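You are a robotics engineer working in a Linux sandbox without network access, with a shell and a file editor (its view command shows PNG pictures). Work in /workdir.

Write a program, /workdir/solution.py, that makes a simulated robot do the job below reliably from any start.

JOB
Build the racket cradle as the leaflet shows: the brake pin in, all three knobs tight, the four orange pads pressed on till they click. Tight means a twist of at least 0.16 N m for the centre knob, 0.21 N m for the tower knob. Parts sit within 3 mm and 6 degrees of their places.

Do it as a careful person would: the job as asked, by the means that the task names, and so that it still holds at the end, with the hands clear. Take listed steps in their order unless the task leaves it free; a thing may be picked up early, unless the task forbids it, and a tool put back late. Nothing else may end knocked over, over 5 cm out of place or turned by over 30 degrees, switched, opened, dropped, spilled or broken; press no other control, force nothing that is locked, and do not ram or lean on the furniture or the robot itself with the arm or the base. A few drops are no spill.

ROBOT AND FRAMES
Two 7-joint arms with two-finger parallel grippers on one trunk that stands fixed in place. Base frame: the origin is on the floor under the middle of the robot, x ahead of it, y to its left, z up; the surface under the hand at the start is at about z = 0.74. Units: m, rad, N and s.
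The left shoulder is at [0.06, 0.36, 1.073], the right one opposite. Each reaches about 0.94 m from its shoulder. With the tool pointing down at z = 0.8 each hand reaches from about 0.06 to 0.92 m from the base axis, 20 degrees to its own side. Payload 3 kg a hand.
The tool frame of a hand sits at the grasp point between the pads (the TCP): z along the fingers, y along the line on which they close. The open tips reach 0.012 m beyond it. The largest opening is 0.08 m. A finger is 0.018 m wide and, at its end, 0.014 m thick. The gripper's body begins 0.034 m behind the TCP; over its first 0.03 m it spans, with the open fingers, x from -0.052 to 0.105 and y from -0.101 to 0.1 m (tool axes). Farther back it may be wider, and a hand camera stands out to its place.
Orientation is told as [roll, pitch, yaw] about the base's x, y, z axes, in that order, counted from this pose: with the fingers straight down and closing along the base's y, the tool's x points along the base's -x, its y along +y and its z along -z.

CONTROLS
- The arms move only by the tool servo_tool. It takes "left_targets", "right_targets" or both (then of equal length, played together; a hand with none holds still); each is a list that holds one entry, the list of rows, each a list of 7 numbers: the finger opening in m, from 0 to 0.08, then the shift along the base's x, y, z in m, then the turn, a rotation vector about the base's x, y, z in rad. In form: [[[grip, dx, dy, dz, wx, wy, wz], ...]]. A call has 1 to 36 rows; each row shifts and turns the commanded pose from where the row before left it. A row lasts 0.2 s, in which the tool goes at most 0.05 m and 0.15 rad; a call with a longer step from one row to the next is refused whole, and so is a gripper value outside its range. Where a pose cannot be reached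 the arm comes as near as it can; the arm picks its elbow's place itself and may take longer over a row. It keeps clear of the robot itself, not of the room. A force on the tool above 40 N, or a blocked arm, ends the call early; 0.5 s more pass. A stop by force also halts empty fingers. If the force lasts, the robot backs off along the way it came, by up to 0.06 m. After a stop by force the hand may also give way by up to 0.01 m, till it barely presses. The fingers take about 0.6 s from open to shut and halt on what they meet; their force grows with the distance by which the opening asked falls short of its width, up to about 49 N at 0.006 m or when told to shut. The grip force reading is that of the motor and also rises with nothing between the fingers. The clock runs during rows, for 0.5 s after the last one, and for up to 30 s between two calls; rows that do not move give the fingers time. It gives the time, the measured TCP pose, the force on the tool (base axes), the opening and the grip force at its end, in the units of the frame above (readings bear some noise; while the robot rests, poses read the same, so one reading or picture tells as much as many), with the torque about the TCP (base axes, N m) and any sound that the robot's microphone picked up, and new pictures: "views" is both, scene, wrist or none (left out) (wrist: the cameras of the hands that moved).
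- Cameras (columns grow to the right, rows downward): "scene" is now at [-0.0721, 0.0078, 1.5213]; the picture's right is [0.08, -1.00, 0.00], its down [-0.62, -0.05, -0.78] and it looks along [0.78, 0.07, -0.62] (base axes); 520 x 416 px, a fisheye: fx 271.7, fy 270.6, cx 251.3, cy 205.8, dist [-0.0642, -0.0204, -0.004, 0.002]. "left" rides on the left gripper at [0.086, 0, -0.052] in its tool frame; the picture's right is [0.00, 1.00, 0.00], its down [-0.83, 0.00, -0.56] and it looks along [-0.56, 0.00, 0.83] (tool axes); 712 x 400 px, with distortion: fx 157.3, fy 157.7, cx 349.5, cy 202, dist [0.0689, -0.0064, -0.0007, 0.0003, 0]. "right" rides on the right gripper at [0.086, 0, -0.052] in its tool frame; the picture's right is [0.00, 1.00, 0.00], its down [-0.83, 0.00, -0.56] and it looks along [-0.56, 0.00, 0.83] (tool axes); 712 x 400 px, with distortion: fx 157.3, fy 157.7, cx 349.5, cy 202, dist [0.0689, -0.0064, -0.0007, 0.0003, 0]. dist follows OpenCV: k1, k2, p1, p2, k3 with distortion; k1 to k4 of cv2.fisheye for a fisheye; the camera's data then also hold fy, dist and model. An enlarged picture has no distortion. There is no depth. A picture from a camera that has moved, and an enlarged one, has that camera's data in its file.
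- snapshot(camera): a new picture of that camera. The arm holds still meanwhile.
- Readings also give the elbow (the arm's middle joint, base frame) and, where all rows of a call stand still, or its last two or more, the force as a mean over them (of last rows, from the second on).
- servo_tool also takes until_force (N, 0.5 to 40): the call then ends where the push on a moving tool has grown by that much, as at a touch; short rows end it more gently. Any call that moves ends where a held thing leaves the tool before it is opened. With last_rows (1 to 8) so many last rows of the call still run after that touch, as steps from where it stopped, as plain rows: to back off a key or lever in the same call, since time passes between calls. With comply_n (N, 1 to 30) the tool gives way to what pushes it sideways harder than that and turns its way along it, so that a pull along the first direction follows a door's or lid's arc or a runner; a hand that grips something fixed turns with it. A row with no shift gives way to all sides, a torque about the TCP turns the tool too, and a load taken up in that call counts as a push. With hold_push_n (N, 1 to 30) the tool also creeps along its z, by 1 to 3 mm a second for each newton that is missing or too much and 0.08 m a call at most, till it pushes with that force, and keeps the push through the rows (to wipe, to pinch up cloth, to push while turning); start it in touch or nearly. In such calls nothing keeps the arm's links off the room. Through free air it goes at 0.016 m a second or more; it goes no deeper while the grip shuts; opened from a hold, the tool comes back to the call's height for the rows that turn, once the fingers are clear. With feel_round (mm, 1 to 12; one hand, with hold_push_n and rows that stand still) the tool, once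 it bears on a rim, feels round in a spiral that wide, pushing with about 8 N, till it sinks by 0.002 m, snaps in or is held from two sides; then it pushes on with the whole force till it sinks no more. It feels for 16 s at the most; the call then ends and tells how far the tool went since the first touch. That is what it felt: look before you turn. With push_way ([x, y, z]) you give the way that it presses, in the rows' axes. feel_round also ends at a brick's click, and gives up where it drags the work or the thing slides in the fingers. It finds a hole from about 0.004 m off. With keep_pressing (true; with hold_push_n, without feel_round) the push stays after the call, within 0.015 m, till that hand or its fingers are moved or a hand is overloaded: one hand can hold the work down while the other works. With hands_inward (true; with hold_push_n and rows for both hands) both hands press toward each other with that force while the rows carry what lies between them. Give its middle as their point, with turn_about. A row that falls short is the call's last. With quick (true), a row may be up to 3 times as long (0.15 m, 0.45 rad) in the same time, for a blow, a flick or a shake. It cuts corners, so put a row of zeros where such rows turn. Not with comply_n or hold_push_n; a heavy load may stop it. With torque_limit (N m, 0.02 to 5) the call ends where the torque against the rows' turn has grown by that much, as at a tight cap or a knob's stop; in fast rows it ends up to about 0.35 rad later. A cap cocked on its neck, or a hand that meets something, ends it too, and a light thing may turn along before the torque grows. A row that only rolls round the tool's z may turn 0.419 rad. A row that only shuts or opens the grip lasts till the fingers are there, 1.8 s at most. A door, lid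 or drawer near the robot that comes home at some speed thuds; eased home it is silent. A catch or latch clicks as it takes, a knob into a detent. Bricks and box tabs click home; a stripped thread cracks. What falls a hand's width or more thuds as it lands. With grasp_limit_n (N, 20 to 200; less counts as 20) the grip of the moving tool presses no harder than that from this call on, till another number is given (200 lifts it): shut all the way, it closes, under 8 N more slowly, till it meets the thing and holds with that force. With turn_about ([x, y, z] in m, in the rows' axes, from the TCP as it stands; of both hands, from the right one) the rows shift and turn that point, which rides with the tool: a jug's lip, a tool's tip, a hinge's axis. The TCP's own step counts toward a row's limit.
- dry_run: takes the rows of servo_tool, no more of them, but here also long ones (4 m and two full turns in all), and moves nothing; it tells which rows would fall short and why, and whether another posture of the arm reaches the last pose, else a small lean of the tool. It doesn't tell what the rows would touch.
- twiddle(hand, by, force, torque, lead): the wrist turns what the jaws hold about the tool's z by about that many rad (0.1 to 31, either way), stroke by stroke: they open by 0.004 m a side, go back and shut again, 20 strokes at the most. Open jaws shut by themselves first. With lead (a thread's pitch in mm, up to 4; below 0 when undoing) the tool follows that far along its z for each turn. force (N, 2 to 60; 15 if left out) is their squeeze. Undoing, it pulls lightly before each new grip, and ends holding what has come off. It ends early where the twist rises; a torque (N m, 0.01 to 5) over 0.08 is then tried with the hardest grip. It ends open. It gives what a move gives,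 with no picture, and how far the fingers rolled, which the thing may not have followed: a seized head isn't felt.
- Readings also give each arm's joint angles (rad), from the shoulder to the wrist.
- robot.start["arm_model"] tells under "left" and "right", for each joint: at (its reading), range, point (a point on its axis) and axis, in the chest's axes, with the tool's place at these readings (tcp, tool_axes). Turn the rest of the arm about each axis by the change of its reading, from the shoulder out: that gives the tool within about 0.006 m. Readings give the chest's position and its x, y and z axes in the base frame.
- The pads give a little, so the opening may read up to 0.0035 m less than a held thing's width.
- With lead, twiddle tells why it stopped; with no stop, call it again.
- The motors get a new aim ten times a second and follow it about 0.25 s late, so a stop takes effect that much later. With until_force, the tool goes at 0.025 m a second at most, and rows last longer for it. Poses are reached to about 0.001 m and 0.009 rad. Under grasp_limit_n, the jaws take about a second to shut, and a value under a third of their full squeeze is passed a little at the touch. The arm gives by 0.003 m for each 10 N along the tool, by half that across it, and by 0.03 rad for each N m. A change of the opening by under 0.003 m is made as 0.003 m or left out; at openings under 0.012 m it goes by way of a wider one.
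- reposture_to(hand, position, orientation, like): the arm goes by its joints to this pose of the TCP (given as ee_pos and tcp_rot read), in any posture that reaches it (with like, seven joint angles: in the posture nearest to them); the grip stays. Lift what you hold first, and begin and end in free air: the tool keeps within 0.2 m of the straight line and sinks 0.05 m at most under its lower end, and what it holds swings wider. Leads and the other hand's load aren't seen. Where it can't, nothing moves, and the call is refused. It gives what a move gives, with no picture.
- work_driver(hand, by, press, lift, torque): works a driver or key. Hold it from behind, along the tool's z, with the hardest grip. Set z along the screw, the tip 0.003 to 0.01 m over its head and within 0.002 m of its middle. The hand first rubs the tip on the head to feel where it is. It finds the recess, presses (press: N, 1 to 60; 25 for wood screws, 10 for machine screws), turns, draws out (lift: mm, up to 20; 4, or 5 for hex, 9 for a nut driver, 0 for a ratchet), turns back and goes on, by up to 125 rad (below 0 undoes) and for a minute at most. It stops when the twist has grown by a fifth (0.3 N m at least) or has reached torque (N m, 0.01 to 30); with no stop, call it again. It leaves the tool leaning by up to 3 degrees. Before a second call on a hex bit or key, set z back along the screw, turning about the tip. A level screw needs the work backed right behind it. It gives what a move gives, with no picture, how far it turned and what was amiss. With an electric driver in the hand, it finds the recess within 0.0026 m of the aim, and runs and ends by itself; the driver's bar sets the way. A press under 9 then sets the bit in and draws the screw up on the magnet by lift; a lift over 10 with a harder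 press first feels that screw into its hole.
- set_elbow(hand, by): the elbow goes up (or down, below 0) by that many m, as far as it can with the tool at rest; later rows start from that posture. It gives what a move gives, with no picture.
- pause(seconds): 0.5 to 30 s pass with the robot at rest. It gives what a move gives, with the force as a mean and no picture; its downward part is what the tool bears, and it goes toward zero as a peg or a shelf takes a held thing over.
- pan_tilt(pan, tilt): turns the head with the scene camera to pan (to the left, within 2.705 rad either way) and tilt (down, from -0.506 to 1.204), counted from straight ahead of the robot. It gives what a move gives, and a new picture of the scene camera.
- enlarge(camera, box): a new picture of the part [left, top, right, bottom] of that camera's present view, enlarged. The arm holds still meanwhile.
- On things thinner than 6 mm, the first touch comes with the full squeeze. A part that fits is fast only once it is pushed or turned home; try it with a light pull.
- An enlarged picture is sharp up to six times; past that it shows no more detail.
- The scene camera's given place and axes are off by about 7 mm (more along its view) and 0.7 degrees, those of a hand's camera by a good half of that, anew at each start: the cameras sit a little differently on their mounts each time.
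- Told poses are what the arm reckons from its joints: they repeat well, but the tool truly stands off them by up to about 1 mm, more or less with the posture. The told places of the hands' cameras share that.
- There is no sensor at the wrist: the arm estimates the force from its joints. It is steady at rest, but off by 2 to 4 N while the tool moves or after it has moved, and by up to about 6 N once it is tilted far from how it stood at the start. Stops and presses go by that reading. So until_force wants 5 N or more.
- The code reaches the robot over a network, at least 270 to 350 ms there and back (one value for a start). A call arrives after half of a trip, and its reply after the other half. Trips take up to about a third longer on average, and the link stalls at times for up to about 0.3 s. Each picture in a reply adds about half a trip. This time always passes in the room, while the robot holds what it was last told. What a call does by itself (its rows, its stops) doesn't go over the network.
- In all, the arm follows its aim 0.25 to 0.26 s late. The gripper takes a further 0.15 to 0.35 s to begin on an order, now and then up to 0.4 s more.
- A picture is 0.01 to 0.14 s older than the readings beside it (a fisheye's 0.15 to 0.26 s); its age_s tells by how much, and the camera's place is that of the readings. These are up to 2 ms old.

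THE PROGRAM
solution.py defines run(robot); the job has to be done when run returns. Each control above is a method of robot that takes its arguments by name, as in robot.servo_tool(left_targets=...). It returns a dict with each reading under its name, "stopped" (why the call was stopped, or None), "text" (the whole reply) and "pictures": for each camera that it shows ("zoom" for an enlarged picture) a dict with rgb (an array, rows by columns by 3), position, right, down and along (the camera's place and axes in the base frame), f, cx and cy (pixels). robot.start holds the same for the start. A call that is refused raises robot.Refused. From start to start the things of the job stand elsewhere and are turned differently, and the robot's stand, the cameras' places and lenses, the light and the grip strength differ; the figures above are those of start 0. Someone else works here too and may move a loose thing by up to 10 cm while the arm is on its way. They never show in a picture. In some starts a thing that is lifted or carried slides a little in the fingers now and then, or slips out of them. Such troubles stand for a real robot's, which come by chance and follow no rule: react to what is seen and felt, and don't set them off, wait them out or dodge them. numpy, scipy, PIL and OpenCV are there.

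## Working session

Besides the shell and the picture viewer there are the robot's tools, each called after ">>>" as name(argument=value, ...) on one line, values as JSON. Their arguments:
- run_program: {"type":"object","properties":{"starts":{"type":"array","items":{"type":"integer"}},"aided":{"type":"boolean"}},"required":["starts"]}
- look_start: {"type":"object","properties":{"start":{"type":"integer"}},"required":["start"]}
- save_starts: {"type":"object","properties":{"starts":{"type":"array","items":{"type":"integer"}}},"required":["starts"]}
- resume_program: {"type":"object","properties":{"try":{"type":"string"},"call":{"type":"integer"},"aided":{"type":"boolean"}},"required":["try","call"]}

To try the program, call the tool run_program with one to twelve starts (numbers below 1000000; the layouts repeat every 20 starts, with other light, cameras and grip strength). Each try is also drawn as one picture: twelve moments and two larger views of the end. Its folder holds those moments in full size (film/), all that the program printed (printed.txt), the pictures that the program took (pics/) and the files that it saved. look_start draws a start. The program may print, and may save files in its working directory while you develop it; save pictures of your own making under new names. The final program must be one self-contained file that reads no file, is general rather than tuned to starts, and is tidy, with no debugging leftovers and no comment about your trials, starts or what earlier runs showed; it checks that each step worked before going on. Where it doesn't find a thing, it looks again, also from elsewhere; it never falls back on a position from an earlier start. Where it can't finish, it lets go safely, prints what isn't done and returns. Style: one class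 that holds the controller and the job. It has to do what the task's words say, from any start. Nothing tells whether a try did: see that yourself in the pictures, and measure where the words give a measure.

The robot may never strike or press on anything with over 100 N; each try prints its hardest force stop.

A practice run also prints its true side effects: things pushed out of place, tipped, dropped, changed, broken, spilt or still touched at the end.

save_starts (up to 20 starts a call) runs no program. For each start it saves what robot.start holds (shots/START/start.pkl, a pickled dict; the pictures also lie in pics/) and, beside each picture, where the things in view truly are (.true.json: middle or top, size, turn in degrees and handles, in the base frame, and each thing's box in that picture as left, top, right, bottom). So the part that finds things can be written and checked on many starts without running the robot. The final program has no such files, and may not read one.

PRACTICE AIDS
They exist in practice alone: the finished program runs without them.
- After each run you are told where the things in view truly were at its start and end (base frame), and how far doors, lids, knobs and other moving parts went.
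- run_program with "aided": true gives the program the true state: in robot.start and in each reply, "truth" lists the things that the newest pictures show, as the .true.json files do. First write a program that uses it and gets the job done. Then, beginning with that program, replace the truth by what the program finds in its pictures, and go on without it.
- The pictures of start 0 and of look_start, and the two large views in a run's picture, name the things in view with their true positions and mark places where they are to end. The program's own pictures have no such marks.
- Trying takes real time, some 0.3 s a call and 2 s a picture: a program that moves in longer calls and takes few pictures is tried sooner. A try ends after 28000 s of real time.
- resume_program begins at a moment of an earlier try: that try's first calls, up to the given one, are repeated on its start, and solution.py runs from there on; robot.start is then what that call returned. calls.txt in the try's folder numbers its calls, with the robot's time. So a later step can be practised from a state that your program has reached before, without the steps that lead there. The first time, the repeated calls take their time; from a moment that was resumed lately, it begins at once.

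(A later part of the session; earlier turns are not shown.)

```bash
cd /workdir && wc -l src/*.py && ls
```

```text
  177 src/a_geometry.py
  128 src/b_models.py
  190 src/c_edges.py
  285 src/d_finding.py
  231 src/e_reach.py
  842 src/f_job.py
 1853 total
build.py
dev
pics
runs
shots
solution.py
src
start0
```

```bash
cd /workdir && cat src/a_geometry.py src/b_models.py
```

```text
"""Builds the racket cradle with two arms, guided by the cameras on the hands.

Every part has a small solid model. A part is found by matching the model's outline and edges to a
picture, gripped where the hand has room both at the part and at its place, measured again in the
fingers, lowered under force control and checked in a last picture.

Lengths are in mm, angles in rad, and a pose is a 4 x 4 matrix in the robot's base frame.
"""
import itertools
from types import SimpleNamespace as Record

import cv2
import numpy as np
from scipy.spatial.transform import Rotation

cv2.setNumThreads(1)

# ---------------------------------------------------------------------------------------- geometry

TABLE = 740.0
UP = np.array([0.0, 0.0, 1.0])
FINGERS_DOWN = np.diag([-1.0, 1.0, -1.0])
HALF_TURN = np.pi
QUARTER_TURN = np.pi / 2


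def norm(v):
    return np.linalg.norm(v, axis=-1)


def unit(v):
    return v / np.maximum(norm(v), 1e-9)[..., None]


def cross(a, b):
    return a[..., [1, 2, 0]] * b[..., [2, 0, 1]] - a[..., [2, 0, 1]] * b[..., [1, 2, 0]]


def rot(*vector):
    """The rotation matrix of a rotation vector."""
    return cv2.Rodrigues(np.array(vector, float))[0]


def rotvec(matrix):
    return Rotation.from_matrix(matrix).as_rotvec()


def swing(a, b):
    """The shortest rotation vector that takes direction a to direction b."""
    axis = cross(a, b)
    return unit(axis) * np.arctan2(norm(axis), a @ b)


def frame(place=(0, 0, 0), axes=np.eye(3)):
    pose = np.eye(4)
    pose[:3, :3], pose[:3, 3] = axes, place
    return pose


def inverse(pose):
    return frame(-pose[:3, 3] @ pose[:3, :3], pose[:3, :3].T)


def apply(pose, points):
    return np.asarray(points, float) @ pose[:3, :3].T + pose[:3, 3]


def shifted(pose, by):
    return frame(pose[:3, 3] + by, pose[:3, :3])


def turned(pose, vector, about):
    matrix = rot(*vector)
    return frame(about + matrix @ (pose[:3, 3] - about), matrix @ pose[:3, :3])


def lean(pose):
    """The angle between the pose's z axis and the vertical."""
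    return np.arccos(np.clip(pose[2, 2], -1, 1))


def heading(pose):
    return np.arctan2(pose[1, 0], pose[0, 0])


def circle(radius, at=(0, 0), count=32):
    """A polygon that lies as much inside the circle as outside."""
    angle = np.arange(count) * 2 * np.pi / count
    return np.c_[np.cos(angle), np.sin(angle)] * np.reshape(radius, (-1, 1)) * (1 + 3.3 / count ** 2) + at


def prism(colour, foot, z0, z1, head=None, edges='fhs', pitch=3.0):
    """A solid between two outlines, with samples of its foot's, head's and sides' edges.

    A sample holds its point, its direction, the normals of its two faces and whether these blend.
    """
    count = len(foot)
    smooth = count > 12
    low = np.c_[foot, np.full(count, z0)]
    high = np.c_[foot if head is None else head, np.full(count, z1)]
    sides = unit(cross(np.roll(low, -1, 0) - low, high - low))
    lines = []
    for ring, cap, letter in ((low, -UP, 'f'), (high, UP, 'h')):
        if letter in edges:
            lines += zip(ring, np.roll(ring, -1, 0), sides, [cap] * count, [0] * count)
    if 's' in edges:
        lines += zip(low, high, sides, np.roll(sides, 1, 0), [smooth] * count)
    samples = [np.r_[a + share * (b - a), unit(b - a), one, other, blend] for a, b, one, other, blend in lines
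               for share in shares(norm(b - a) / pitch)]
    rings = [low + share * (high - low) for share in np.linspace(0, 1, int(np.ceil((z1 - z0) / 6)) + 1)]
    skin = [a + share * (b - a) for ring in rings for a, b in zip(ring, np.roll(ring, -1, 0))
            for share in np.arange(0, 1, 5 / max(norm(b - a), 5))]
    return Record(colour=colour, corners=np.r_[low, high], normals=np.r_[sides, [-UP, UP]], skin=np.array(skin),
                  offsets=np.r_[(sides * low).sum(1), -z0, z1], edges=np.reshape(samples, (-1, 13)), smooth=smooth)


def shares(count):
    count = max(1, round(count))
    return (np.arange(count) + 0.5) / count


def box(colour, x, y, z, **options):
    return prism(colour, np.array([[x[0], y[0]], [x[1], y[0]], [x[1], y[1]], [x[0], y[1]]], float), *z, **options)


def column(colour, radius, z0, z1, at=(0, 0), tip=None, **options):
    count = 32 if radius > 7 else 20
    return prism(colour, circle(radius, at, count), z0, z1, circle(tip or radius, at, count), **options)


def rim(radius, z, at=(0, 0), facing=1, count=20):
    """Edge samples of a hole's mouth or of a ring drawn on a face."""
    angle = np.arange(count) * 2 * np.pi / count
    c, s, zero = np.cos(angle), np.sin(angle), np.zeros(count)
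    return np.c_[at[0] + radius * c, at[1] + radius * s, zero + z, -s, c, zero,
                 np.tile(facing * UP, (count, 2)), zero]


def inside(solids, points, margin=0.0):
    result = np.zeros(len(points), bool)
    for solid in solids:
        result |= (points @ solid.normals.T - solid.offsets).max(1) < margin
    return result


def hidden(solids, points, eye, margin=-0.3):
    """Tells which points lie behind one of the solids when seen from the eye."""
    result = np.zeros(len(points), bool)
    for solid in solids:
        room = solid.offsets + margin - points @ solid.normals.T
        rate = (eye - points) @ solid.normals.T
        way = room / np.where(np.abs(rate) < 1e-9, 1e-9, rate)
        result |= np.where(rate < 0, way, 0).max(1) < np.where(rate >= 0, way, 1).min(1)
    return result


def body(solids, rims=(), colour=None, **facts):
    """Joins solids into one shape, leaving out the edges that are buried or lie flush in a face."""
    edges = np.vstack([np.zeros((0, 13))] + [solid.edges for solid in solids if not solid.smooth])
    one, other = edges[:, 6:9] * 0.2, edges[:, 9:12] * 0.2
    filled = sum(inside(solids, edges[:, :3] + i * one + j * other).astype(int) for i in (-1, 1) for j in (-1, 1))
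    square = np.abs((one * other).sum(1)) < 0.01
    edges = np.vstack([edges[~(square & (filled % 2 == 0))], *(s.edges for s in solids if s.smooth), *rims])
    corners = np.vstack([solid.corners for solid in solids])
    skin = np.vstack([solid.skin for solid in solids])
    skin = skin[np.unique(np.round(skin / 2.5), axis=0, return_index=True)[1]]
    middle = (corners.min(0) + corners.max(0)) / 2
    area = max(cv2.contourArea(cv2.convexHull(solid.corners[:, :2].astype(np.float32))) for solid in solids
               if colour in (None, solid.colour)) * (3 if colour == 'blue' else 1)
    return Record(solids=solids, edges=edges, corners=corners, skin=skin, middle=middle, colour=colour, area=area,
                  radius=norm(corners - middle).max(), **facts)


def centre(thing):
    return apply(thing.pose, thing.shape.middle)


# ------------------------------------------------------------------------------------------ models

UPRIGHT = np.eye(3)
UPSIDE_DOWN = rot(HALF_TURN, 0, 0)
ON_SIDE = rot(QUARTER_TURN, 0, 0)
ON_END = rot(0, QUARTER_TURN, 0)


def base_shape():
    solids = [box('green', (-100, 100), (-60, 60), (0, 21.5), edges='hs', pitch=8),
              column('green', 23.6, 21.5, 40, edges='h'),
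              box('yellow', (42, 68), (-13, 13), (21.5, 47), edges='hs'),
              column('metal', 8, 40, 58.7, edges='s'), column('metal', 8, 58.7, 60, tip=6.7, edges='f'),
              column('metal', 4, 60, 78, edges='s', pitch=1.5), column('metal', 4, 78, 79, tip=3, edges='h')]
    return body(solids, [rim(4.7, 47, (55, 0))], colour='green', count=1, rests=[(UPRIGHT, 2 * np.pi)])


def ring_shape():
    return body([column('white', 23, 0, 9)], [rim(8.55, 9), rim(8.55, 0, facing=-1)], colour='white', count=1,
                rests=[(UPRIGHT, 0), (ON_SIDE, HALF_TURN)])


def bar_shape():
    solids = [box('grey', (-180, 180), (-22.5, 22.5), (0, 12), edges='hs', pitch=8)]
    for side in (-1, 1):
        for x, radius, top, chamfer in ((160, 4, 101, 1), (138, 3, 84, 1.4)):
            solids += [column('metal', radius, 12, top - chamfer, (side * x, 0), edges='s'),
                       column('metal', radius, top - chamfer, top, (side * x, 0), radius - chamfer, edges='h')]
    return body(solids, [rim(8.6, 12), rim(4.9, 12, (55, 0)), rim(4.9, 12, (-55, 0))], colour='grey', count=1,
                rests=[(UPRIGHT, HALF_TURN), (ON_SIDE, 2 * np.pi)])


def pin_shape():
    solids = [column('metal', 2.45, 0, 1.5, tip=4, edges='f'), column('metal', 4, 1.5, 39, edges='s', pitch=2),
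              column('yellow', 9, 39, 57, pitch=2)]
    leaning = [(rot(angle, 0, 0), 2 * np.pi) for angle in (0.5, 1.0, QUARTER_TURN)]
    return body(solids, colour='yellow', count=1, rests=[(UPRIGHT, 0), *leaning, (UPSIDE_DOWN, 0)])


def knob_shape(colour, radius, count):
    radii = radius - 1.2 * np.maximum(np.cos(np.arange(64) * np.pi / 4), 0) ** 1.5
    outline = circle(radii, count=64)
    solids = [column(colour, 0.6 * radius, 0, 4, edges='f'), prism(colour, outline, 4, 16.8, edges='f'),
              prism(colour, outline, 16.8, 18, circle(radii - 0.8, count=64), edges='fh')]
    return body(solids, [rim(5.7, 18, count=32), rim(4.05, 18, count=32), rim(4.05, 0, facing=-1)], colour=colour,
                count=count, rests=[(UPRIGHT, np.pi / 4), (UPSIDE_DOWN, np.pi / 4), (ON_SIDE, 2 * np.pi)])


def block_shape():
    rims = [rim(4.7, z, (x, 0), facing) for x in (-11, 11) for z, facing in ((50, 1), (0, -1))]
    return body([box('green', (-23, 23), (-16, 16), (0, 50))], rims, colour='green', count=2,
                rests=[(UPRIGHT, HALF_TURN), (ON_SIDE, HALF_TURN), (ON_END, HALF_TURN)])


def arm_shape():
    leg = np.array([(-10, 20), (-55.4, 92.5), (-64.2, 99.3), (-75.2, 94.4), (-76.2, 84.5), (-34, 20)])
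    solids = [box('blue', (-34, 14), (-20, 20), (0, 10), pitch=2.5)]
    for side in (-1, 1):
        at = (-66.4, side * 88.5)
        solids += [prism('blue', (leg * (1, side))[::side], 0, 10, edges='fh', pitch=5),
                   column('metal', 5.9, 10, 40.6, at, edges='hs'), column('metal', 3.4, 40.6, 54.6, at, edges='s'),
                   column('metal', 3.4, 54.6, 56, at, 2.1, edges='h')]
    rims = [rim(radius, z, (x, 0), facing) for radius, x in ((4.5, 0), (3.5, -22)) for z, facing in ((10, 1), (0, -1))]
    return body(solids, rims, colour='blue', count=2,
                rests=[(UPRIGHT, 2 * np.pi), (rot(0, 2.6, 0), 2 * np.pi), (rot(0, -1.65, 0), 2 * np.pi)])


def support_shape():
    solids = [box('black', (-55, 14), (-13, 13), (0, 12)), box('black', (-54.5, -46), (-8.6, 8.6), (12, 53.5)),
              box('metal', (-46, -44.2), (-8, 8), (35.3, 51.6))]
    rims = [rim(radius, z, (x, 0), facing) for radius, x in ((4.5, 0), (3.5, -22)) for z, facing in ((12, 1), (0, -1))]
    rests = [UPRIGHT, ON_SIDE, ON_SIDE.T, ON_END.T, rot(0, 2.52, 0)]
    return body(solids, rims, colour='black', count=2, rests=[(rest, 2 * np.pi) for rest in rests])


def pad_shape():
    solids = [column('orange', 12, 0, 8, pitch=2), column('orange', 12, 8, 13, tip=8.5, edges='s', pitch=2),
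              column('orange', 8.5, 13, 18, tip=12, edges='s', pitch=2), column('orange', 12, 18, 26, edges='fs', pitch=2),
              column('orange', 12, 26, 27, tip=11, edges='fh')]
    return body(solids, [rim(3.9, 0, facing=-1, count=32)], colour='orange', count=4,
                rests=[(UPRIGHT, 0), (UPSIDE_DOWN, 0), (ON_SIDE, 2 * np.pi)])


def tray_shape(half, *extras):
    solids = [box('wood', (-154, 154), (-half, half), (0, 8), edges='h', pitch=10), *extras]
    solids += [box('wood', x, (-half, half), (0, 12), edges='h', pitch=10) for x in ((-160, -154), (154, 160))]
    return body(solids, colour='wood', count=1, rests=[(UPRIGHT, 0)])


def leaflet_shape():
    """The leaflet stands like a tent; its ridge runs along y."""
    foot = np.array([(0, -210), (200, -210), (200, 210), (0, 210)], float)
    tent = prism('paper', foot, 0, 280, foot * (0.01, 1) + (99, 0), edges='fs', pitch=12)
    return body([tent], colour='paper', count=1, rests=[])


def hand_shape(opening):
    """The fingers and the lower end of the palm, in the tool frame."""
    def patch(x, y0, y1, side=1, out=0):
        return (np.array([(-x, y0), (x, y0), (x, y1), (-x, y1)]) + (0, out))[::side] * (1, side)

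    solids = [prism('hand', patch(31, -102, 102), -60, -36, patch(21, -101, 101), edges='')]
    for side in (-1, 1):
        finger = side, opening / 2
        solids += [prism('hand', patch(9, 0, 14.2, *finger), -7, 10, edges=''),
                   prism('hand', patch(10.5, 9, 26.5, *finger), -25, -7, patch(9, 6, 14.2, *finger), edges=''),
                   prism('hand', patch(10.5, 9, 26.5, *finger), -37, -25, edges='')]
    return Record(solids=solids, middle=np.zeros(3), radius=1000.0)


SHAPES = {'base': base_shape(), 'left tray': tray_shape(110), 'leaflet': leaflet_shape(), 'bar': bar_shape(),
          'right tray': tray_shape(105, box('wood', (99, 125), (-78, -52), (8, 38))),
          'arm': arm_shape(), 'block': block_shape(), 'support': support_shape(), 'ring': ring_shape(),
          'centre knob': knob_shape('red', 19, 1), 'tower knob': knob_shape('black', 16, 2),
          'pad': pad_shape(), 'pin': pin_shape()}
TRAYS = ('left tray', 'right tray')
FIXTURES = ('base', 'leaflet', *TRAYS)
PARTS = ('bar', 'arm', 'block', 'centre knob', 'pad', 'tower knob', 'support', 'ring', 'pin')


def thing_of(kind, pose):
    return Record(kind=kind, shape=SHAPES[kind], pose=pose, carrier=None, seat=None, score=0.0)


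def copied(thing, **changes):
    return Record(**{**vars(thing), **changes})
```

```bash
cd /workdir && cat src/c_edges.py
```

```text
# ------------------------------------------------------------------------------------ edge fitting

def view_of(picture, mount):
    """A picture with its camera's pose, corrected by the error found for the camera's mount."""
    axes = Rotation.from_matrix(np.array([picture['right'], picture['down'], picture['along']]).T).as_matrix()
    told = frame(np.array(picture['position']) * 1000, axes)
    rgb = np.asarray(picture['rgb'])
    tones = cv2.GaussianBlur(np.sqrt(rgb.astype(np.float32) + 4), (0, 0), 0.8)
    grain = float(np.median(norm(tones[::3, 1::3][:, :-1] - tones[::3, ::3][:, :tones[:, 1::3].shape[1] - 1])))
    return Record(rgb=rgb, tones=tones, faint=max(0.1, 2.2 * grain), told=told, pose=told @ mount, screens=[],
                  f=picture['f'], axis=np.array([picture['cx'], picture['cy']]), size=np.array(rgb.shape[1::-1]))


def project(view, points):
    local = (points - view.pose[:3, 3]) @ view.pose[:3, :3]
    return local[..., :2] / np.maximum(local[..., 2:], 5) * view.f + view.axis


def in_picture(view, pixels, border=0):
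    return ((pixels >= border) & (pixels < view.size - border)).all(-1)


def sight(view, pixels):
    """The directions in which the pixels look."""
    flat = (np.asarray(pixels, float) - view.axis) / view.f
    return unit(np.concatenate([flat, np.ones(flat.shape[:-1] + (1,))], -1) @ view.pose[:3, :3].T)


def on_level(view, pixels, z):
    """Where the pixels' lines of sight meet the level plane at height z."""
    way = sight(view, pixels)
    return view.pose[:3, 3] + way * ((z - view.pose[2, 3]) / np.minimum(way[..., 2:], -0.05))


def pixel_size(view, point):
    return norm(point - view.pose[:3, 3]) * (unit(point - view.pose[:3, 3]) @ view.pose[:3, 2]) / view.f


def facing_edges(shape, eye):
    """The edge samples of a shape that show from a point in its own frame."""
    edges = shape.edges
    way = unit(eye - edges[:, :3])
    one, other = (way * edges[:, 6:9]).sum(1), (way * edges[:, 9:12]).sum(1)
    edges = edges[np.where(edges[:, 12] > 0, one * other < 0, np.maximum(one, other) > 0.1)]
    return edges[~hidden(shape.solids, edges[:, :3], eye)]


def visible_edges(view, thing, screens=()):
    """The edge samples of a thing that show in the view, in the thing's own frame."""
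    eye = view.pose[:3, 3]
    edges = facing_edges(thing.shape, apply(inverse(thing.pose), eye))
    edges = edges[in_picture(view, project(view, apply(thing.pose, edges[:, :3])), 4)]
    for screen in (*view.screens, *screens):
        to_thing, to_screen = centre(thing) - eye, centre(screen) - eye
        spread = thing.shape.radius / norm(to_thing) + screen.shape.radius / norm(to_screen)
        if screen is not thing and len(edges) and norm(unit(to_thing) - unit(to_screen)) < 1.3 * spread:
            back = inverse(screen.pose)
            edges = edges[~hidden(screen.shape.solids, apply(back @ thing.pose, edges[:, :3]), apply(back, eye))]
    return edges


def sample(image, pixels):
    return cv2.remap(image, pixels.astype(np.float32), None, cv2.INTER_LINEAR, borderMode=cv2.BORDER_REPLICATE)


def projected_edges(view, pose, edges):
    """Edge samples as points in the room and as pixels, with the picture's directions along and across them."""
    points = apply(pose, edges[:, :3])
    pixels = project(view, points)
    along = unit(project(view, points + 0.1 * edges[:, 3:6] @ pose[:3, :3].T) - pixels)
    return points, pixels, along, along[:, ::-1] * (-1, 1)


def match_edges(view, pose, edges, reach):
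    """Looks across each edge sample for the picture's edge, up to reach pixels away."""
    points, pixels, along, across = projected_edges(view, pose, edges)
    steps = np.arange(-reach - 1, reach + 1.01, 0.5)
    lines = pixels[:, None] + steps[:, None] * across[:, None]
    rows = [sample(view.tones, lines + side * along[:, None]) for side in (-1.5, 0, 1.5)]
    mean = sum(rows) / 3
    slope = norm(mean[:, 2:] - mean[:, :-2])
    peak = (slope[:, 1:-1] > slope[:, :-2]) & (slope[:, 1:-1] >= slope[:, 2:])
    strength = np.maximum(slope[:, 1:-1] - norm(rows[2] - rows[0])[:, 2:-2] * 0.6, 0) * peak
    steps = steps[2:-2]
    best = (np.minimum(strength, 1.2) * np.exp(-(steps / reach) ** 2)).argmax(1)
    before, at, after = (slope[np.arange(len(best)), best + i] for i in range(3))
    miss = steps[best] + np.clip(0.25 * (before - after) / np.minimum(before - 2 * at + after, -1e-6), -0.5, 0.5)
    weight = np.clip(strength[np.arange(len(best)), best] / view.faint - 0.5, 0, 2) / 2
    return Record(points=points, pixels=pixels, across=across, miss=miss, weight=weight)


def edge_support(view, thing, screens=(), slack=1.2):
    """How many of a thing's edge samples the picture bears out, and how many should show."""
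    edges = visible_edges(view, thing, screens)
    if len(edges) < 8:
        return 0.0, max(len(edges), 1)
    match = match_edges(view, thing.pose, edges, round(2 * slack))
    return float((np.minimum(2 * match.weight, 1) * np.exp(-(match.miss / slack) ** 2 / 2)).sum()), len(edges)


def pull(view, match, about, reach):
    """Weighted equations that move a thing's edges onto those of the picture: a shift and a turn about a point."""
    axes = view.pose[:3, :3]
    depth = (match.points - view.pose[:3, 3]) @ axes[:, 2]
    flat = (match.pixels - view.axis) / view.f
    slope = np.c_[match.across, -(match.across * flat).sum(1)] @ axes.T * (view.f / depth)[:, None]
    weight = match.weight / (1 + (match.miss / max(0.5, reach / 3)) ** 2)
    weight = np.sqrt(weight * 60 / (60 + weight.sum())) / max(0.4, reach / 4)
    return np.c_[slope, cross(match.points - about, slope)] * weight[:, None], match.miss * weight


def refine(views, thing, doubt, reaches, screens=(), axes=np.eye(3)):
    """Fits a thing's pose to the edges in the views.

    doubt holds how far the present pose may be off: three shifts and three turns along the given axes.
    """
    prior = np.kron(np.eye(2), axes.T) / np.array(doubt, float)[:, None]
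    moved = np.zeros(6)
    for index, reach in enumerate(reaches):
        if index % 3 == 0:
            samples = [(view, visible_edges(view, thing, screens)) for view in views]
        about = centre(thing)
        parts = [pull(view, match_edges(view, thing.pose, edges, reach), about, reach)
                 for view, edges in samples if len(edges)]
        step = np.linalg.lstsq(np.vstack([prior] + [a for a, _ in parts]),
                               np.concatenate([-prior @ moved] + [b for _, b in parts]), rcond=None)[0]
        thing.pose = shifted(turned(thing.pose, step[3:], about), step[:3])
        moved += step


def slide(view, thing, span, screens=()):
    """Shifts a thing on the level, by up to span mm, to where its edges meet most of the picture's."""
    edges = visible_edges(view, thing, screens)
    if len(edges) < 8:
        return
    points, _, _, across = projected_edges(view, thing.pose, edges[::len(edges) // 250 + 1])
    ticks = np.linspace(-span, span, 25)
    shifts = np.stack(np.meshgrid(ticks, ticks, 0), -1).reshape(-1, 3)
    gap = np.clip(span / 16 / pixel_size(view, centre(thing)), 1, 12)
    soft, pixels = cv2.GaussianBlur(view.tones, (0, 0), 0.6 * gap), project(view, points + shifts[:, None])
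    steps = [norm(sample(soft, pixels + gap * way) - sample(soft, pixels - gap * way))
             for way in (across, across[:, ::-1] * (-1, 1))]
    thing.pose = shifted(thing.pose, shifts[np.sqrt(np.clip(steps[0] - 0.7 * steps[1], 0, 1.5)).sum(1).argmax()])


def reaches_for(view, thing, doubt):
    """Search widths in pixels that narrow down from a doubt in mm."""
    widest = np.clip(doubt / pixel_size(view, centre(thing)), 3, 24)
    return [int(round(reach)) for reach in np.geomspace(widest, 2, 6)]


def sighting(view, thing, things):
    """The picture's edges that belong to a thing, found while the camera's pose is still uncertain; or None."""
    seen, others = copied(thing), [other for other in things if other is not thing]
    slide(view, seen, 16, others)
    refine([view], seen, [3, 3, 4, 0.02, 0.02, 0.05], reaches_for(view, seen, 2.5), others)
    edges = visible_edges(view, seen, others)
    if len(edges) < 40 or edge_support(view, seen, others)[0] < 0.55 * len(edges):
        return None
    match = match_edges(view, seen.pose, edges, 2)
    return Record(view=view, thing=thing, spots=edges[:, :3], across=match.across, weight=match.weight,
                  found=match.pixels + match.miss[:, None] * match.across)


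def fit_mount(sightings, things, mount):
    """Fits the camera's place on its hand, and the level places of the things, to sightings from all round."""
    doubt = np.r_[[5] * 3, [0.006] * 3, [30, 30, 0.05, 1e-3, 1e-3, 1] * len(things)]
    moved = np.r_[mount[:3, 3], rotvec(mount[:3, :3]), np.zeros(6 * len(things))]
    for reach in (60, 30, 15, 8, 5, 4, 4):
        rows, misses = [np.diag(1 / doubt)], [-moved / doubt]
        for seen in sightings:
            view, first = seen.view, 6 + 6 * [thing is seen.thing for thing in things].index(True)
            view.pose = view.told @ mount
            seen.points = apply(seen.thing.pose, seen.spots)
            seen.pixels = project(view, seen.points)
            seen.miss = ((seen.found - seen.pixels) * seen.across).sum(1)
            slopes, miss = pull(view, seen, centre(seen.thing), reach)
            row = np.zeros((len(miss), len(doubt)))
            row[:, first:first + 6] = slopes
            row[:, :6] = -pull(view, seen, view.pose[:3, 3], reach)[0] @ np.kron(np.eye(2), view.pose[:3, :3])
            rows.append(row * max(1, reach / 4))
            misses.append(miss * max(1, reach / 4))
        step = np.linalg.lstsq(np.vstack(rows), np.concatenate(misses), rcond=None)[0]
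        moved += step
        mount = mount @ frame(step[:3], rot(*step[3:6]))
        for thing, part in zip(things, step[6:].reshape(-1, 6)):
            thing.pose = shifted(turned(thing.pose, part[3:], centre(thing)), part[:3])
    return mount
```

```bash
cd /workdir && cat src/d_finding.py
```

```text
# ---------------------------------------------------------------------------------- finding things

TABLE_TINT = np.array([0.13, 0.27])
FAR = 1100.0


def within(view, bounds):
    """Tells which pixels look at the part of the table between two corners."""
    grid = np.stack(np.meshgrid(np.arange(0, view.size[0], 4), np.arange(0, view.size[1], 4)), -1)
    ground = on_level(view, grid, TABLE + 10)[..., :2]
    mask = ((ground > bounds[0]) & (ground < bounds[1])).all(-1).astype(np.uint8)
    return cv2.resize(mask, tuple(view.size), interpolation=cv2.INTER_NEAREST) > 0


def tints(rgb):
    """log(red / green) and log(green / blue) of each pixel, and its lightness."""
    level = np.log(cv2.GaussianBlur(rgb.astype(np.float32), (0, 0), 1.0) + 6)
    return level[..., :2] - level[..., 1:], level[..., 1]


def table_tint(view, bounds):
    """The tint of the bare table in this camera, against which all colours are told."""
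    values = tints(view.rgb)[0][(view.rgb.max(2) < 248) & (view.rgb[..., 1] > 90) & within(view, bounds)][::7]
    tint = TABLE_TINT
    for width in (0.13, 0.1, 0.07, 0.05, 0.04):
        near = values[norm(values - tint) < width]
        tint = np.median(near, 0) if len(near) > 30 else tint
    return tint


def without_holes(mask):
    outlines, family = cv2.findContours(mask.astype(np.uint8), cv2.RETR_CCOMP, cv2.CHAIN_APPROX_SIMPLE)
    holes = [hole for hole, parent in zip(outlines, family[0, :, 3] if outlines else [])
             if parent >= 0 and cv2.contourArea(hole) < 0.4 * cv2.contourArea(outlines[parent])]
    return cv2.drawContours(mask.astype(np.uint8), holes, -1, 1, -1) > 0


def colour_masks(view, tint):
    values, light = tints(view.rgb)
    red, yellow = values[..., 0] - tint[0], values[..., 1] - tint[1]
    light = light - np.percentile(light[::4, ::4], 80)
    glare = (view.rgb[..., 1] > 248) & (view.rgb[..., 2] < 238)
    plain = (red + yellow < -0.11) & (yellow < -0.06) & (yellow > -0.4) & (red > -0.22) & ~glare
    green = (red < -0.17 - 0.2 * np.maximum(yellow - 0.4, 0)) & (yellow > -0.13)
    black = plain & (light < -0.2) | (light < -1.5) & (np.abs(red) < 0.17) & (np.abs(yellow) < 0.33)
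    return {'green': green,
            'blue': (yellow < -0.36) & (red < 0),
            'yellow': (yellow > 0.22) & (red < 0.1 + 0.05 * yellow) & ~green,
            'orange': (red > 0.27) & (red + yellow > 0.68) & (red < 0.45 + 0.4 * yellow) & (light > -2),
            'red': without_holes((red > 0.5) & (red > 0.45 + 0.4 * yellow)),
            'wood': (red > 0.11) & (red < 0.36) & (yellow > 0.05) & (yellow < 0.55),
            'room': (red > -0.17) & (red < 0.075) & (np.abs(yellow) < 0.085) | glare,
            'black': without_holes(black), 'white': without_holes(plain & (light > -0.8)),
            'grey': plain, 'metal': plain, 'paper': plain & (light > -0.8), 'vague': plain | (light < -1.2)}


def outline(view, thing, canvas, value, colour=None, origin=(0, 0), scale=1.0):
    """Paints the thing's solids, or those of one colour, as the view shows them."""
    for solid in thing.shape.solids:
        if colour in (None, solid.colour):
            corners = apply(thing.pose, solid.corners)
            if ((corners - view.pose[:3, 3]) @ view.pose[:3, 2]).max() > 5:
                pixels = np.clip((project(view, corners) - origin) * scale, -4000, 4000)
                cv2.fillConvexPoly(canvas, cv2.convexHull((pixels * 8).astype(np.int32)), value, cv2.LINE_8, 3)
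    return canvas


def plan_view(view, corners, cell):
    """A camera at the view's place that looks straight down on the table between two corners."""
    plan = Record(pose=frame(view.pose[:3, 3], np.diag([1.0, -1, -1])), f=(view.pose[2, 3] - TABLE) / cell, axis=0)
    pixels = project(plan, np.c_[corners, [TABLE, TABLE]])
    plan.axis, plan.size = -pixels.min(0), np.ptp(pixels, axis=0).astype(int)
    plan.source = project(view, on_level(plan, np.dstack(np.meshgrid(*map(np.arange, plan.size))), TABLE))
    return plan


def floor_at(point, things):
    """The height of the table, tray or base plate under a point."""
    height = TABLE
    for thing in things:
        if thing.kind in ('base', *TRAYS):
            plate = thing.shape.solids[0].corners.max(0)
            if (np.abs(apply(inverse(thing.pose), point)[:2]) < plate[:2]).all():
                height = max(height, thing.pose[2, 3] + plate[2])
    return height


def resting(shape, axes, spot, things):
    """The pose in which a shape with these axes rests with its middle over the spot."""
    place = np.r_[spot[:2], 0] - axes @ shape.middle
    place[2] = floor_at(np.r_[spot[:2], TABLE], things) - (shape.corners @ axes[2]).min()
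    return frame(place, axes)


def resting_on_sight(view, shape, axes, pixel, things):
    pose = resting(shape, axes, on_level(view, pixel, TABLE + 20), things)
    for _ in range(2):
        pose = resting(shape, axes, on_level(view, pixel, apply(pose, shape.middle)[2]), things)
    return pose


def rest_axes(shape, step):
    for index, (rest, period) in enumerate(shape.rests):
        for yaw in np.arange(0, max(period, 1e-3) - 1e-6, step):
            yield index, rot(0, 0, yaw) @ rest


def outline_guesses(view, kind, patch, evidence, things):
    """Slides the outline of every resting pose over a patch of pixels, and rates the best overlap of each."""
    shape = SHAPES[kind]
    colours = sorted({solid.colour for solid in shape.solids}, key=lambda colour: colour != shape.colour)
    ground = on_level(view, patch, TABLE)
    spot = np.median(ground, 0)
    cell = min(shape.radius / 22, 1.2 if kind == 'pin' else 5)
    room = 1.5 * shape.radius * np.array([[-1], [1]])
    plan = plan_view(view, np.percentile(ground[:, :2], (1, 99), axis=0) + room, cell)
    window = np.dstack([cv2.remap(evidence(colour), plan.source.astype(np.float32), None, cv2.INTER_LINEAR)
                        for colour in colours])
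    guesses = []
    for rest, axes in rest_axes(shape, 0.175 if kind == 'pin' else np.clip(9 / shape.radius, 0.06, 0.26)):
        thing = thing_of(kind, resting_on_sight(plan, shape, axes, project(plan, spot), things))
        pixels = project(plan, apply(thing.pose, shape.corners))
        corner = pixels.min(0)
        label = np.zeros(np.minimum(np.ptp(pixels, axis=0) + 2, plan.size).astype(int)[::-1], np.uint8)
        for index, colour in enumerate(colours, 1):
            outline(plan, thing, label, index, colour, corner)
        stamp = np.dstack([label == index + 1 for index in range(len(colours))]).astype(np.float32)
        _, overlap, _, at = cv2.minMaxLoc(cv2.matchTemplate(window, stamp, cv2.TM_CCORR))
        if overlap > 0.12 * (label == 1).sum():
            thing.pose = resting_on_sight(plan, shape, axes, project(plan, centre(thing)) + at - corner, things)
            thing.rest, thing.score = rest, overlap
            guesses.append(thing)
    return guesses


def agreement(view, thing, things):
    """The share of a thing's edges that the picture bears out; a part that hardly shows gets little."""
    found, expected = edge_support(view, thing, things, max(1.2, 0.3 / pixel_size(view, centre(thing))))
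    if thing.kind not in FIXTURES and not thing.carrier:
        expected = max(expected, 0.6 * len(facing_edges(thing.shape, apply(inverse(thing.pose), view.pose[:3, 3]))))
    return found / (expected + 6)


def colour_share(view, thing, things):
    area = outline(view, thing, np.zeros(view.size[::-1] // 2, np.uint8), 1, thing.shape.colour, scale=0.5)
    for other in (*view.screens, *things):
        if other is not thing and other.kind not in FIXTURES and centre(other)[2] > centre(thing)[2]:
            outline(view, other, area, 0, scale=0.5)
    filled = view.masks[thing.shape.colour][::2, ::2][:area.shape[0], :area.shape[1]][area > 0]
    return filled.sum() / (len(filled) + 1)


def rate(views, thing, things):
    """Rates a pose by its edges and by the colour within its outline."""
    thing.score = np.mean([agreement(view, thing, things) * min(1.0, 0.25 + colour_share(view, thing, things))
                           for view in views])
    return thing.score


def shown_share(view, thing, things):
    facing = facing_edges(thing.shape, apply(inverse(thing.pose), view.pose[:3, 3]))
    return len(visible_edges(view, thing, things)) / (len(facing) + 1)


def settle(views, thing, things, doubt=3.0):
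    """Fits a thing as it rests and, if it is loose, as leaning too; keeps the clearly better fit."""
    reaches = reaches_for(views[0], thing, doubt)
    height, tilt = (0.01, 1e-4) if thing.kind in FIXTURES else (0.1 if len(views) == 1 else 0.6, 0.002)
    refine(views, thing, [2 * doubt, 2 * doubt, height, tilt, tilt, 0.3], reaches, things)
    if rate(views, thing, things) > 0.2 and thing.kind not in FIXTURES:
        free, others = copied(thing), [other for other in things if other is not thing]
        refine(views, free, [5, 5, 4, 0.25, 0.25, 0.3], reaches, others)
        sunk = TABLE - apply(free.pose, free.shape.corners)[:, 2].min()
        if rate(views, free, others) > thing.score + 0.04 and sunk < 3:
            thing.pose, thing.score = free.pose, free.score
    return thing.score


def hole_contrast(view, thing, z):
    """How much darker the middle of a round part's end face at height z is than the face around it."""
    outward = thing.pose[:3, 2] * np.sign(z - thing.shape.middle[2])
    if unit(view.pose[:3, 3] - apply(thing.pose, (0, 0, z))) @ outward < 0.12:
        return None
    spots = [project(view, apply(thing.pose, np.c_[circle(radius, count=12), np.full(12, z)])) for radius in (1.8, 7)]
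    inner, outer = (sample(view.tones[..., 0], spot[None]) for spot in spots)
    return 1 - np.median(inner) / np.median(outer)


def find_hole_end(views, pad):
    """Turns a pad's pose end for end if the views show its hole at the top, or none at the bottom."""
    doubts = [side * (contrast - 0.08) for view in views for side, z in ((-1, 0), (1, 2 * pad.shape.middle[2]))
              if (contrast := hole_contrast(view, pad, z)) is not None]
    if sum(doubts) > 0:
        pad.pose = pad.pose @ turned(np.eye(4), (HALF_TURN, 0, 0), pad.shape.middle)


def best_fit(view, guesses, things):
    """Of the guesses with the best outlines, refines those whose edges agree most and returns the best."""
    guesses = sorted(guesses, key=lambda thing: -thing.score)
    first = {thing.rest: thing for thing in guesses[::-1] if thing.score > 0.6 * guesses[0].score}
    guesses = [thing for thing in guesses[:24] if thing.score > 0.8 * guesses[0].score]
    rough = {}
    for thing in guesses:
        found, expected = edge_support(view, thing, things, max(1.5, 1.0 / pixel_size(view, centre(thing))))
        rough[id(thing)] = found / (expected + 6) + 0.5 * thing.score / guesses[0].score
    finalists = {id(thing): thing for thing in (*sorted(guesses, key=lambda t: -rough[id(t)])[:4], *first.values())}
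    doubt = np.clip(0.08 * guesses[0].shape.radius, 3, 10)
    return max(finalists.values(), key=lambda thing: settle([view], thing, things, doubt))


def detect(view, kind, things, bounds, least=0.42):
    """Finds the things of a kind that the view shows within the bounds, apart from those already known."""
    shape, found = SHAPES[kind], []
    taken = np.zeros(view.size[::-1], np.uint8)
    for thing in (*view.screens, *things):
        if thing.kind == 'base' and shape.colour != 'green':
            outline(view, thing, outline(view, thing, taken, 1, 'yellow'), 1, 'metal')
        elif thing.kind not in TRAYS:
            outline(view, thing, taken, 1)
    allowed = within(view, bounds)
    spent = ~allowed

    def evidence(colour):
        against = -1.0 * view.masks['room'] if kind in FIXTURES else np.where(view.masks['vague'], -0.25, -1.0)
        weight = (0.5, -0.1) if colour == 'metal' else (np.where(patch | (colour != shape.colour), 1.0, 0.4), against)
        return np.where(covered, 0, np.where(view.masks[colour] & allowed, *weight)).astype(np.float32)

    for _ in range(2 * shape.count + 4):
        covered = cv2.dilate(taken, np.ones((3, 3))) > 0
        mask = (view.masks[shape.colour] & ~covered & ~spent).astype(np.uint8)
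        mask = cv2.morphologyEx(cv2.morphologyEx(mask, cv2.MORPH_OPEN, np.ones((3, 3))), cv2.MORPH_CLOSE, np.ones((5, 5)))
        count, labels, stats, middles = cv2.connectedComponentsWithStats(mask)
        ground = on_level(view, middles[1:], TABLE + 15) if count > 1 else []
        sizes = [area * pixel_size(view, spot) ** 2 * (sight(view, middle) @ view.pose[:3, 2]) / shape.area
                 for area, spot, middle in zip(stats[1:, 4], ground, middles[1:])]
        fitting = [index for index, size in enumerate(sizes, 1) if 0.15 < size < 7 and stats[index, 4] > 20]
        if not fitting or len(found) > shape.count:
            break
        index = min(fitting, key=lambda i: abs(np.log(sizes[i - 1])))
        patch = labels == index
        guesses = outline_guesses(view, kind, np.argwhere(patch)[::3, ::-1], evidence, things)
        best = best_fit(view, guesses, [*things, *found]) if guesses else None
        if best and best.score > least:
            found.append(best)
            taken |= cv2.dilate(outline(view, best, np.zeros_like(taken), 1), np.ones((3, 3)))
        if not best or best.score <= least or sizes[index - 1] < 1.3:
            spent |= patch
    return sorted(found, key=lambda thing: -thing.score)


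def find_leaflet(view, things, bounds):
    """Finds the leaflet by its foot: the straight near edge of the largest patch of paper."""
    mask = (view.masks['paper'] & within(view, bounds)).astype(np.uint8)
    for thing in (*view.screens, *things):
        mask &= 1 - cv2.dilate(outline(view, thing, np.zeros_like(mask), 1), np.ones((5, 5)))
    mask = cv2.morphologyEx(cv2.morphologyEx(mask, cv2.MORPH_OPEN, np.ones((3, 3))), cv2.MORPH_CLOSE, np.ones((9, 9)))
    found = []
    for patch in cv2.findContours(mask, cv2.RETR_EXTERNAL, cv2.CHAIN_APPROX_NONE)[0]:
        ground = on_level(view, patch[:, 0], TABLE)
        turns = [ground @ rot(0, 0, yaw) for yaw in np.arange(-40, 41) / 80]
        feet = [points[points[:, 0] < points[:, 0].min() + 12] for points in turns]
        best = int(np.argmax([np.exp((foot[:, 0].min() - foot[:, 0]) / 12).sum() for foot in feet]))
        axes, foot = rot(0, 0, (best - 40) / 80), feet[best]
        found.append(thing_of('leaflet', frame(axes @ (foot.min(0) + foot.max(0)) / 2, axes)))
        found[-1].score = 1 - abs(np.ptp(foot[:, 1]) / np.ptp(SHAPES['leaflet'].corners[:, 1]) - 1)
    return sorted([thing for thing in found if thing.score > 0.5], key=lambda thing: -thing.score)


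def table_bounds(views, base):
    """The table's near right and far left corner, from the place and the length of its front edge."""
    xs, ys = np.arange(centre(base)[0] - 50, 100, -3.0), centre(base)[1] + np.arange(-1000, 1001, 10.0)
    cells = np.stack(np.meshgrid(xs, ys, TABLE, indexing='ij'), -1)[:, :, 0]
    drop = np.zeros((len(xs) - 8, len(ys)))
    for view in views:
        pixels = project(view, cells)
        light = np.log(sample(view.tones[..., 1], pixels))
        drop = np.maximum(drop, (light[:-8] - light[8:]) * in_picture(view, pixels[8:]))
    strength = np.percentile(drop[:, 50:140], 30, axis=1)
    rows = np.flatnonzero(strength >= 0.7 * strength.max())
    row = int(np.median(rows[rows < rows[0] + 10]))
    edge = cv2.morphologyEx((drop[row] > 0.3 * strength[row]).astype(np.uint8), cv2.MORPH_CLOSE, np.ones((25, 1)))
    gaps = np.r_[0, np.flatnonzero(edge == 0), len(ys) - 1]
    return np.array([(xs[row + 4], ys[gaps[gaps < 100].max()] + 5), (FAR, ys[gaps[gaps > 100].min()] - 5)])
```

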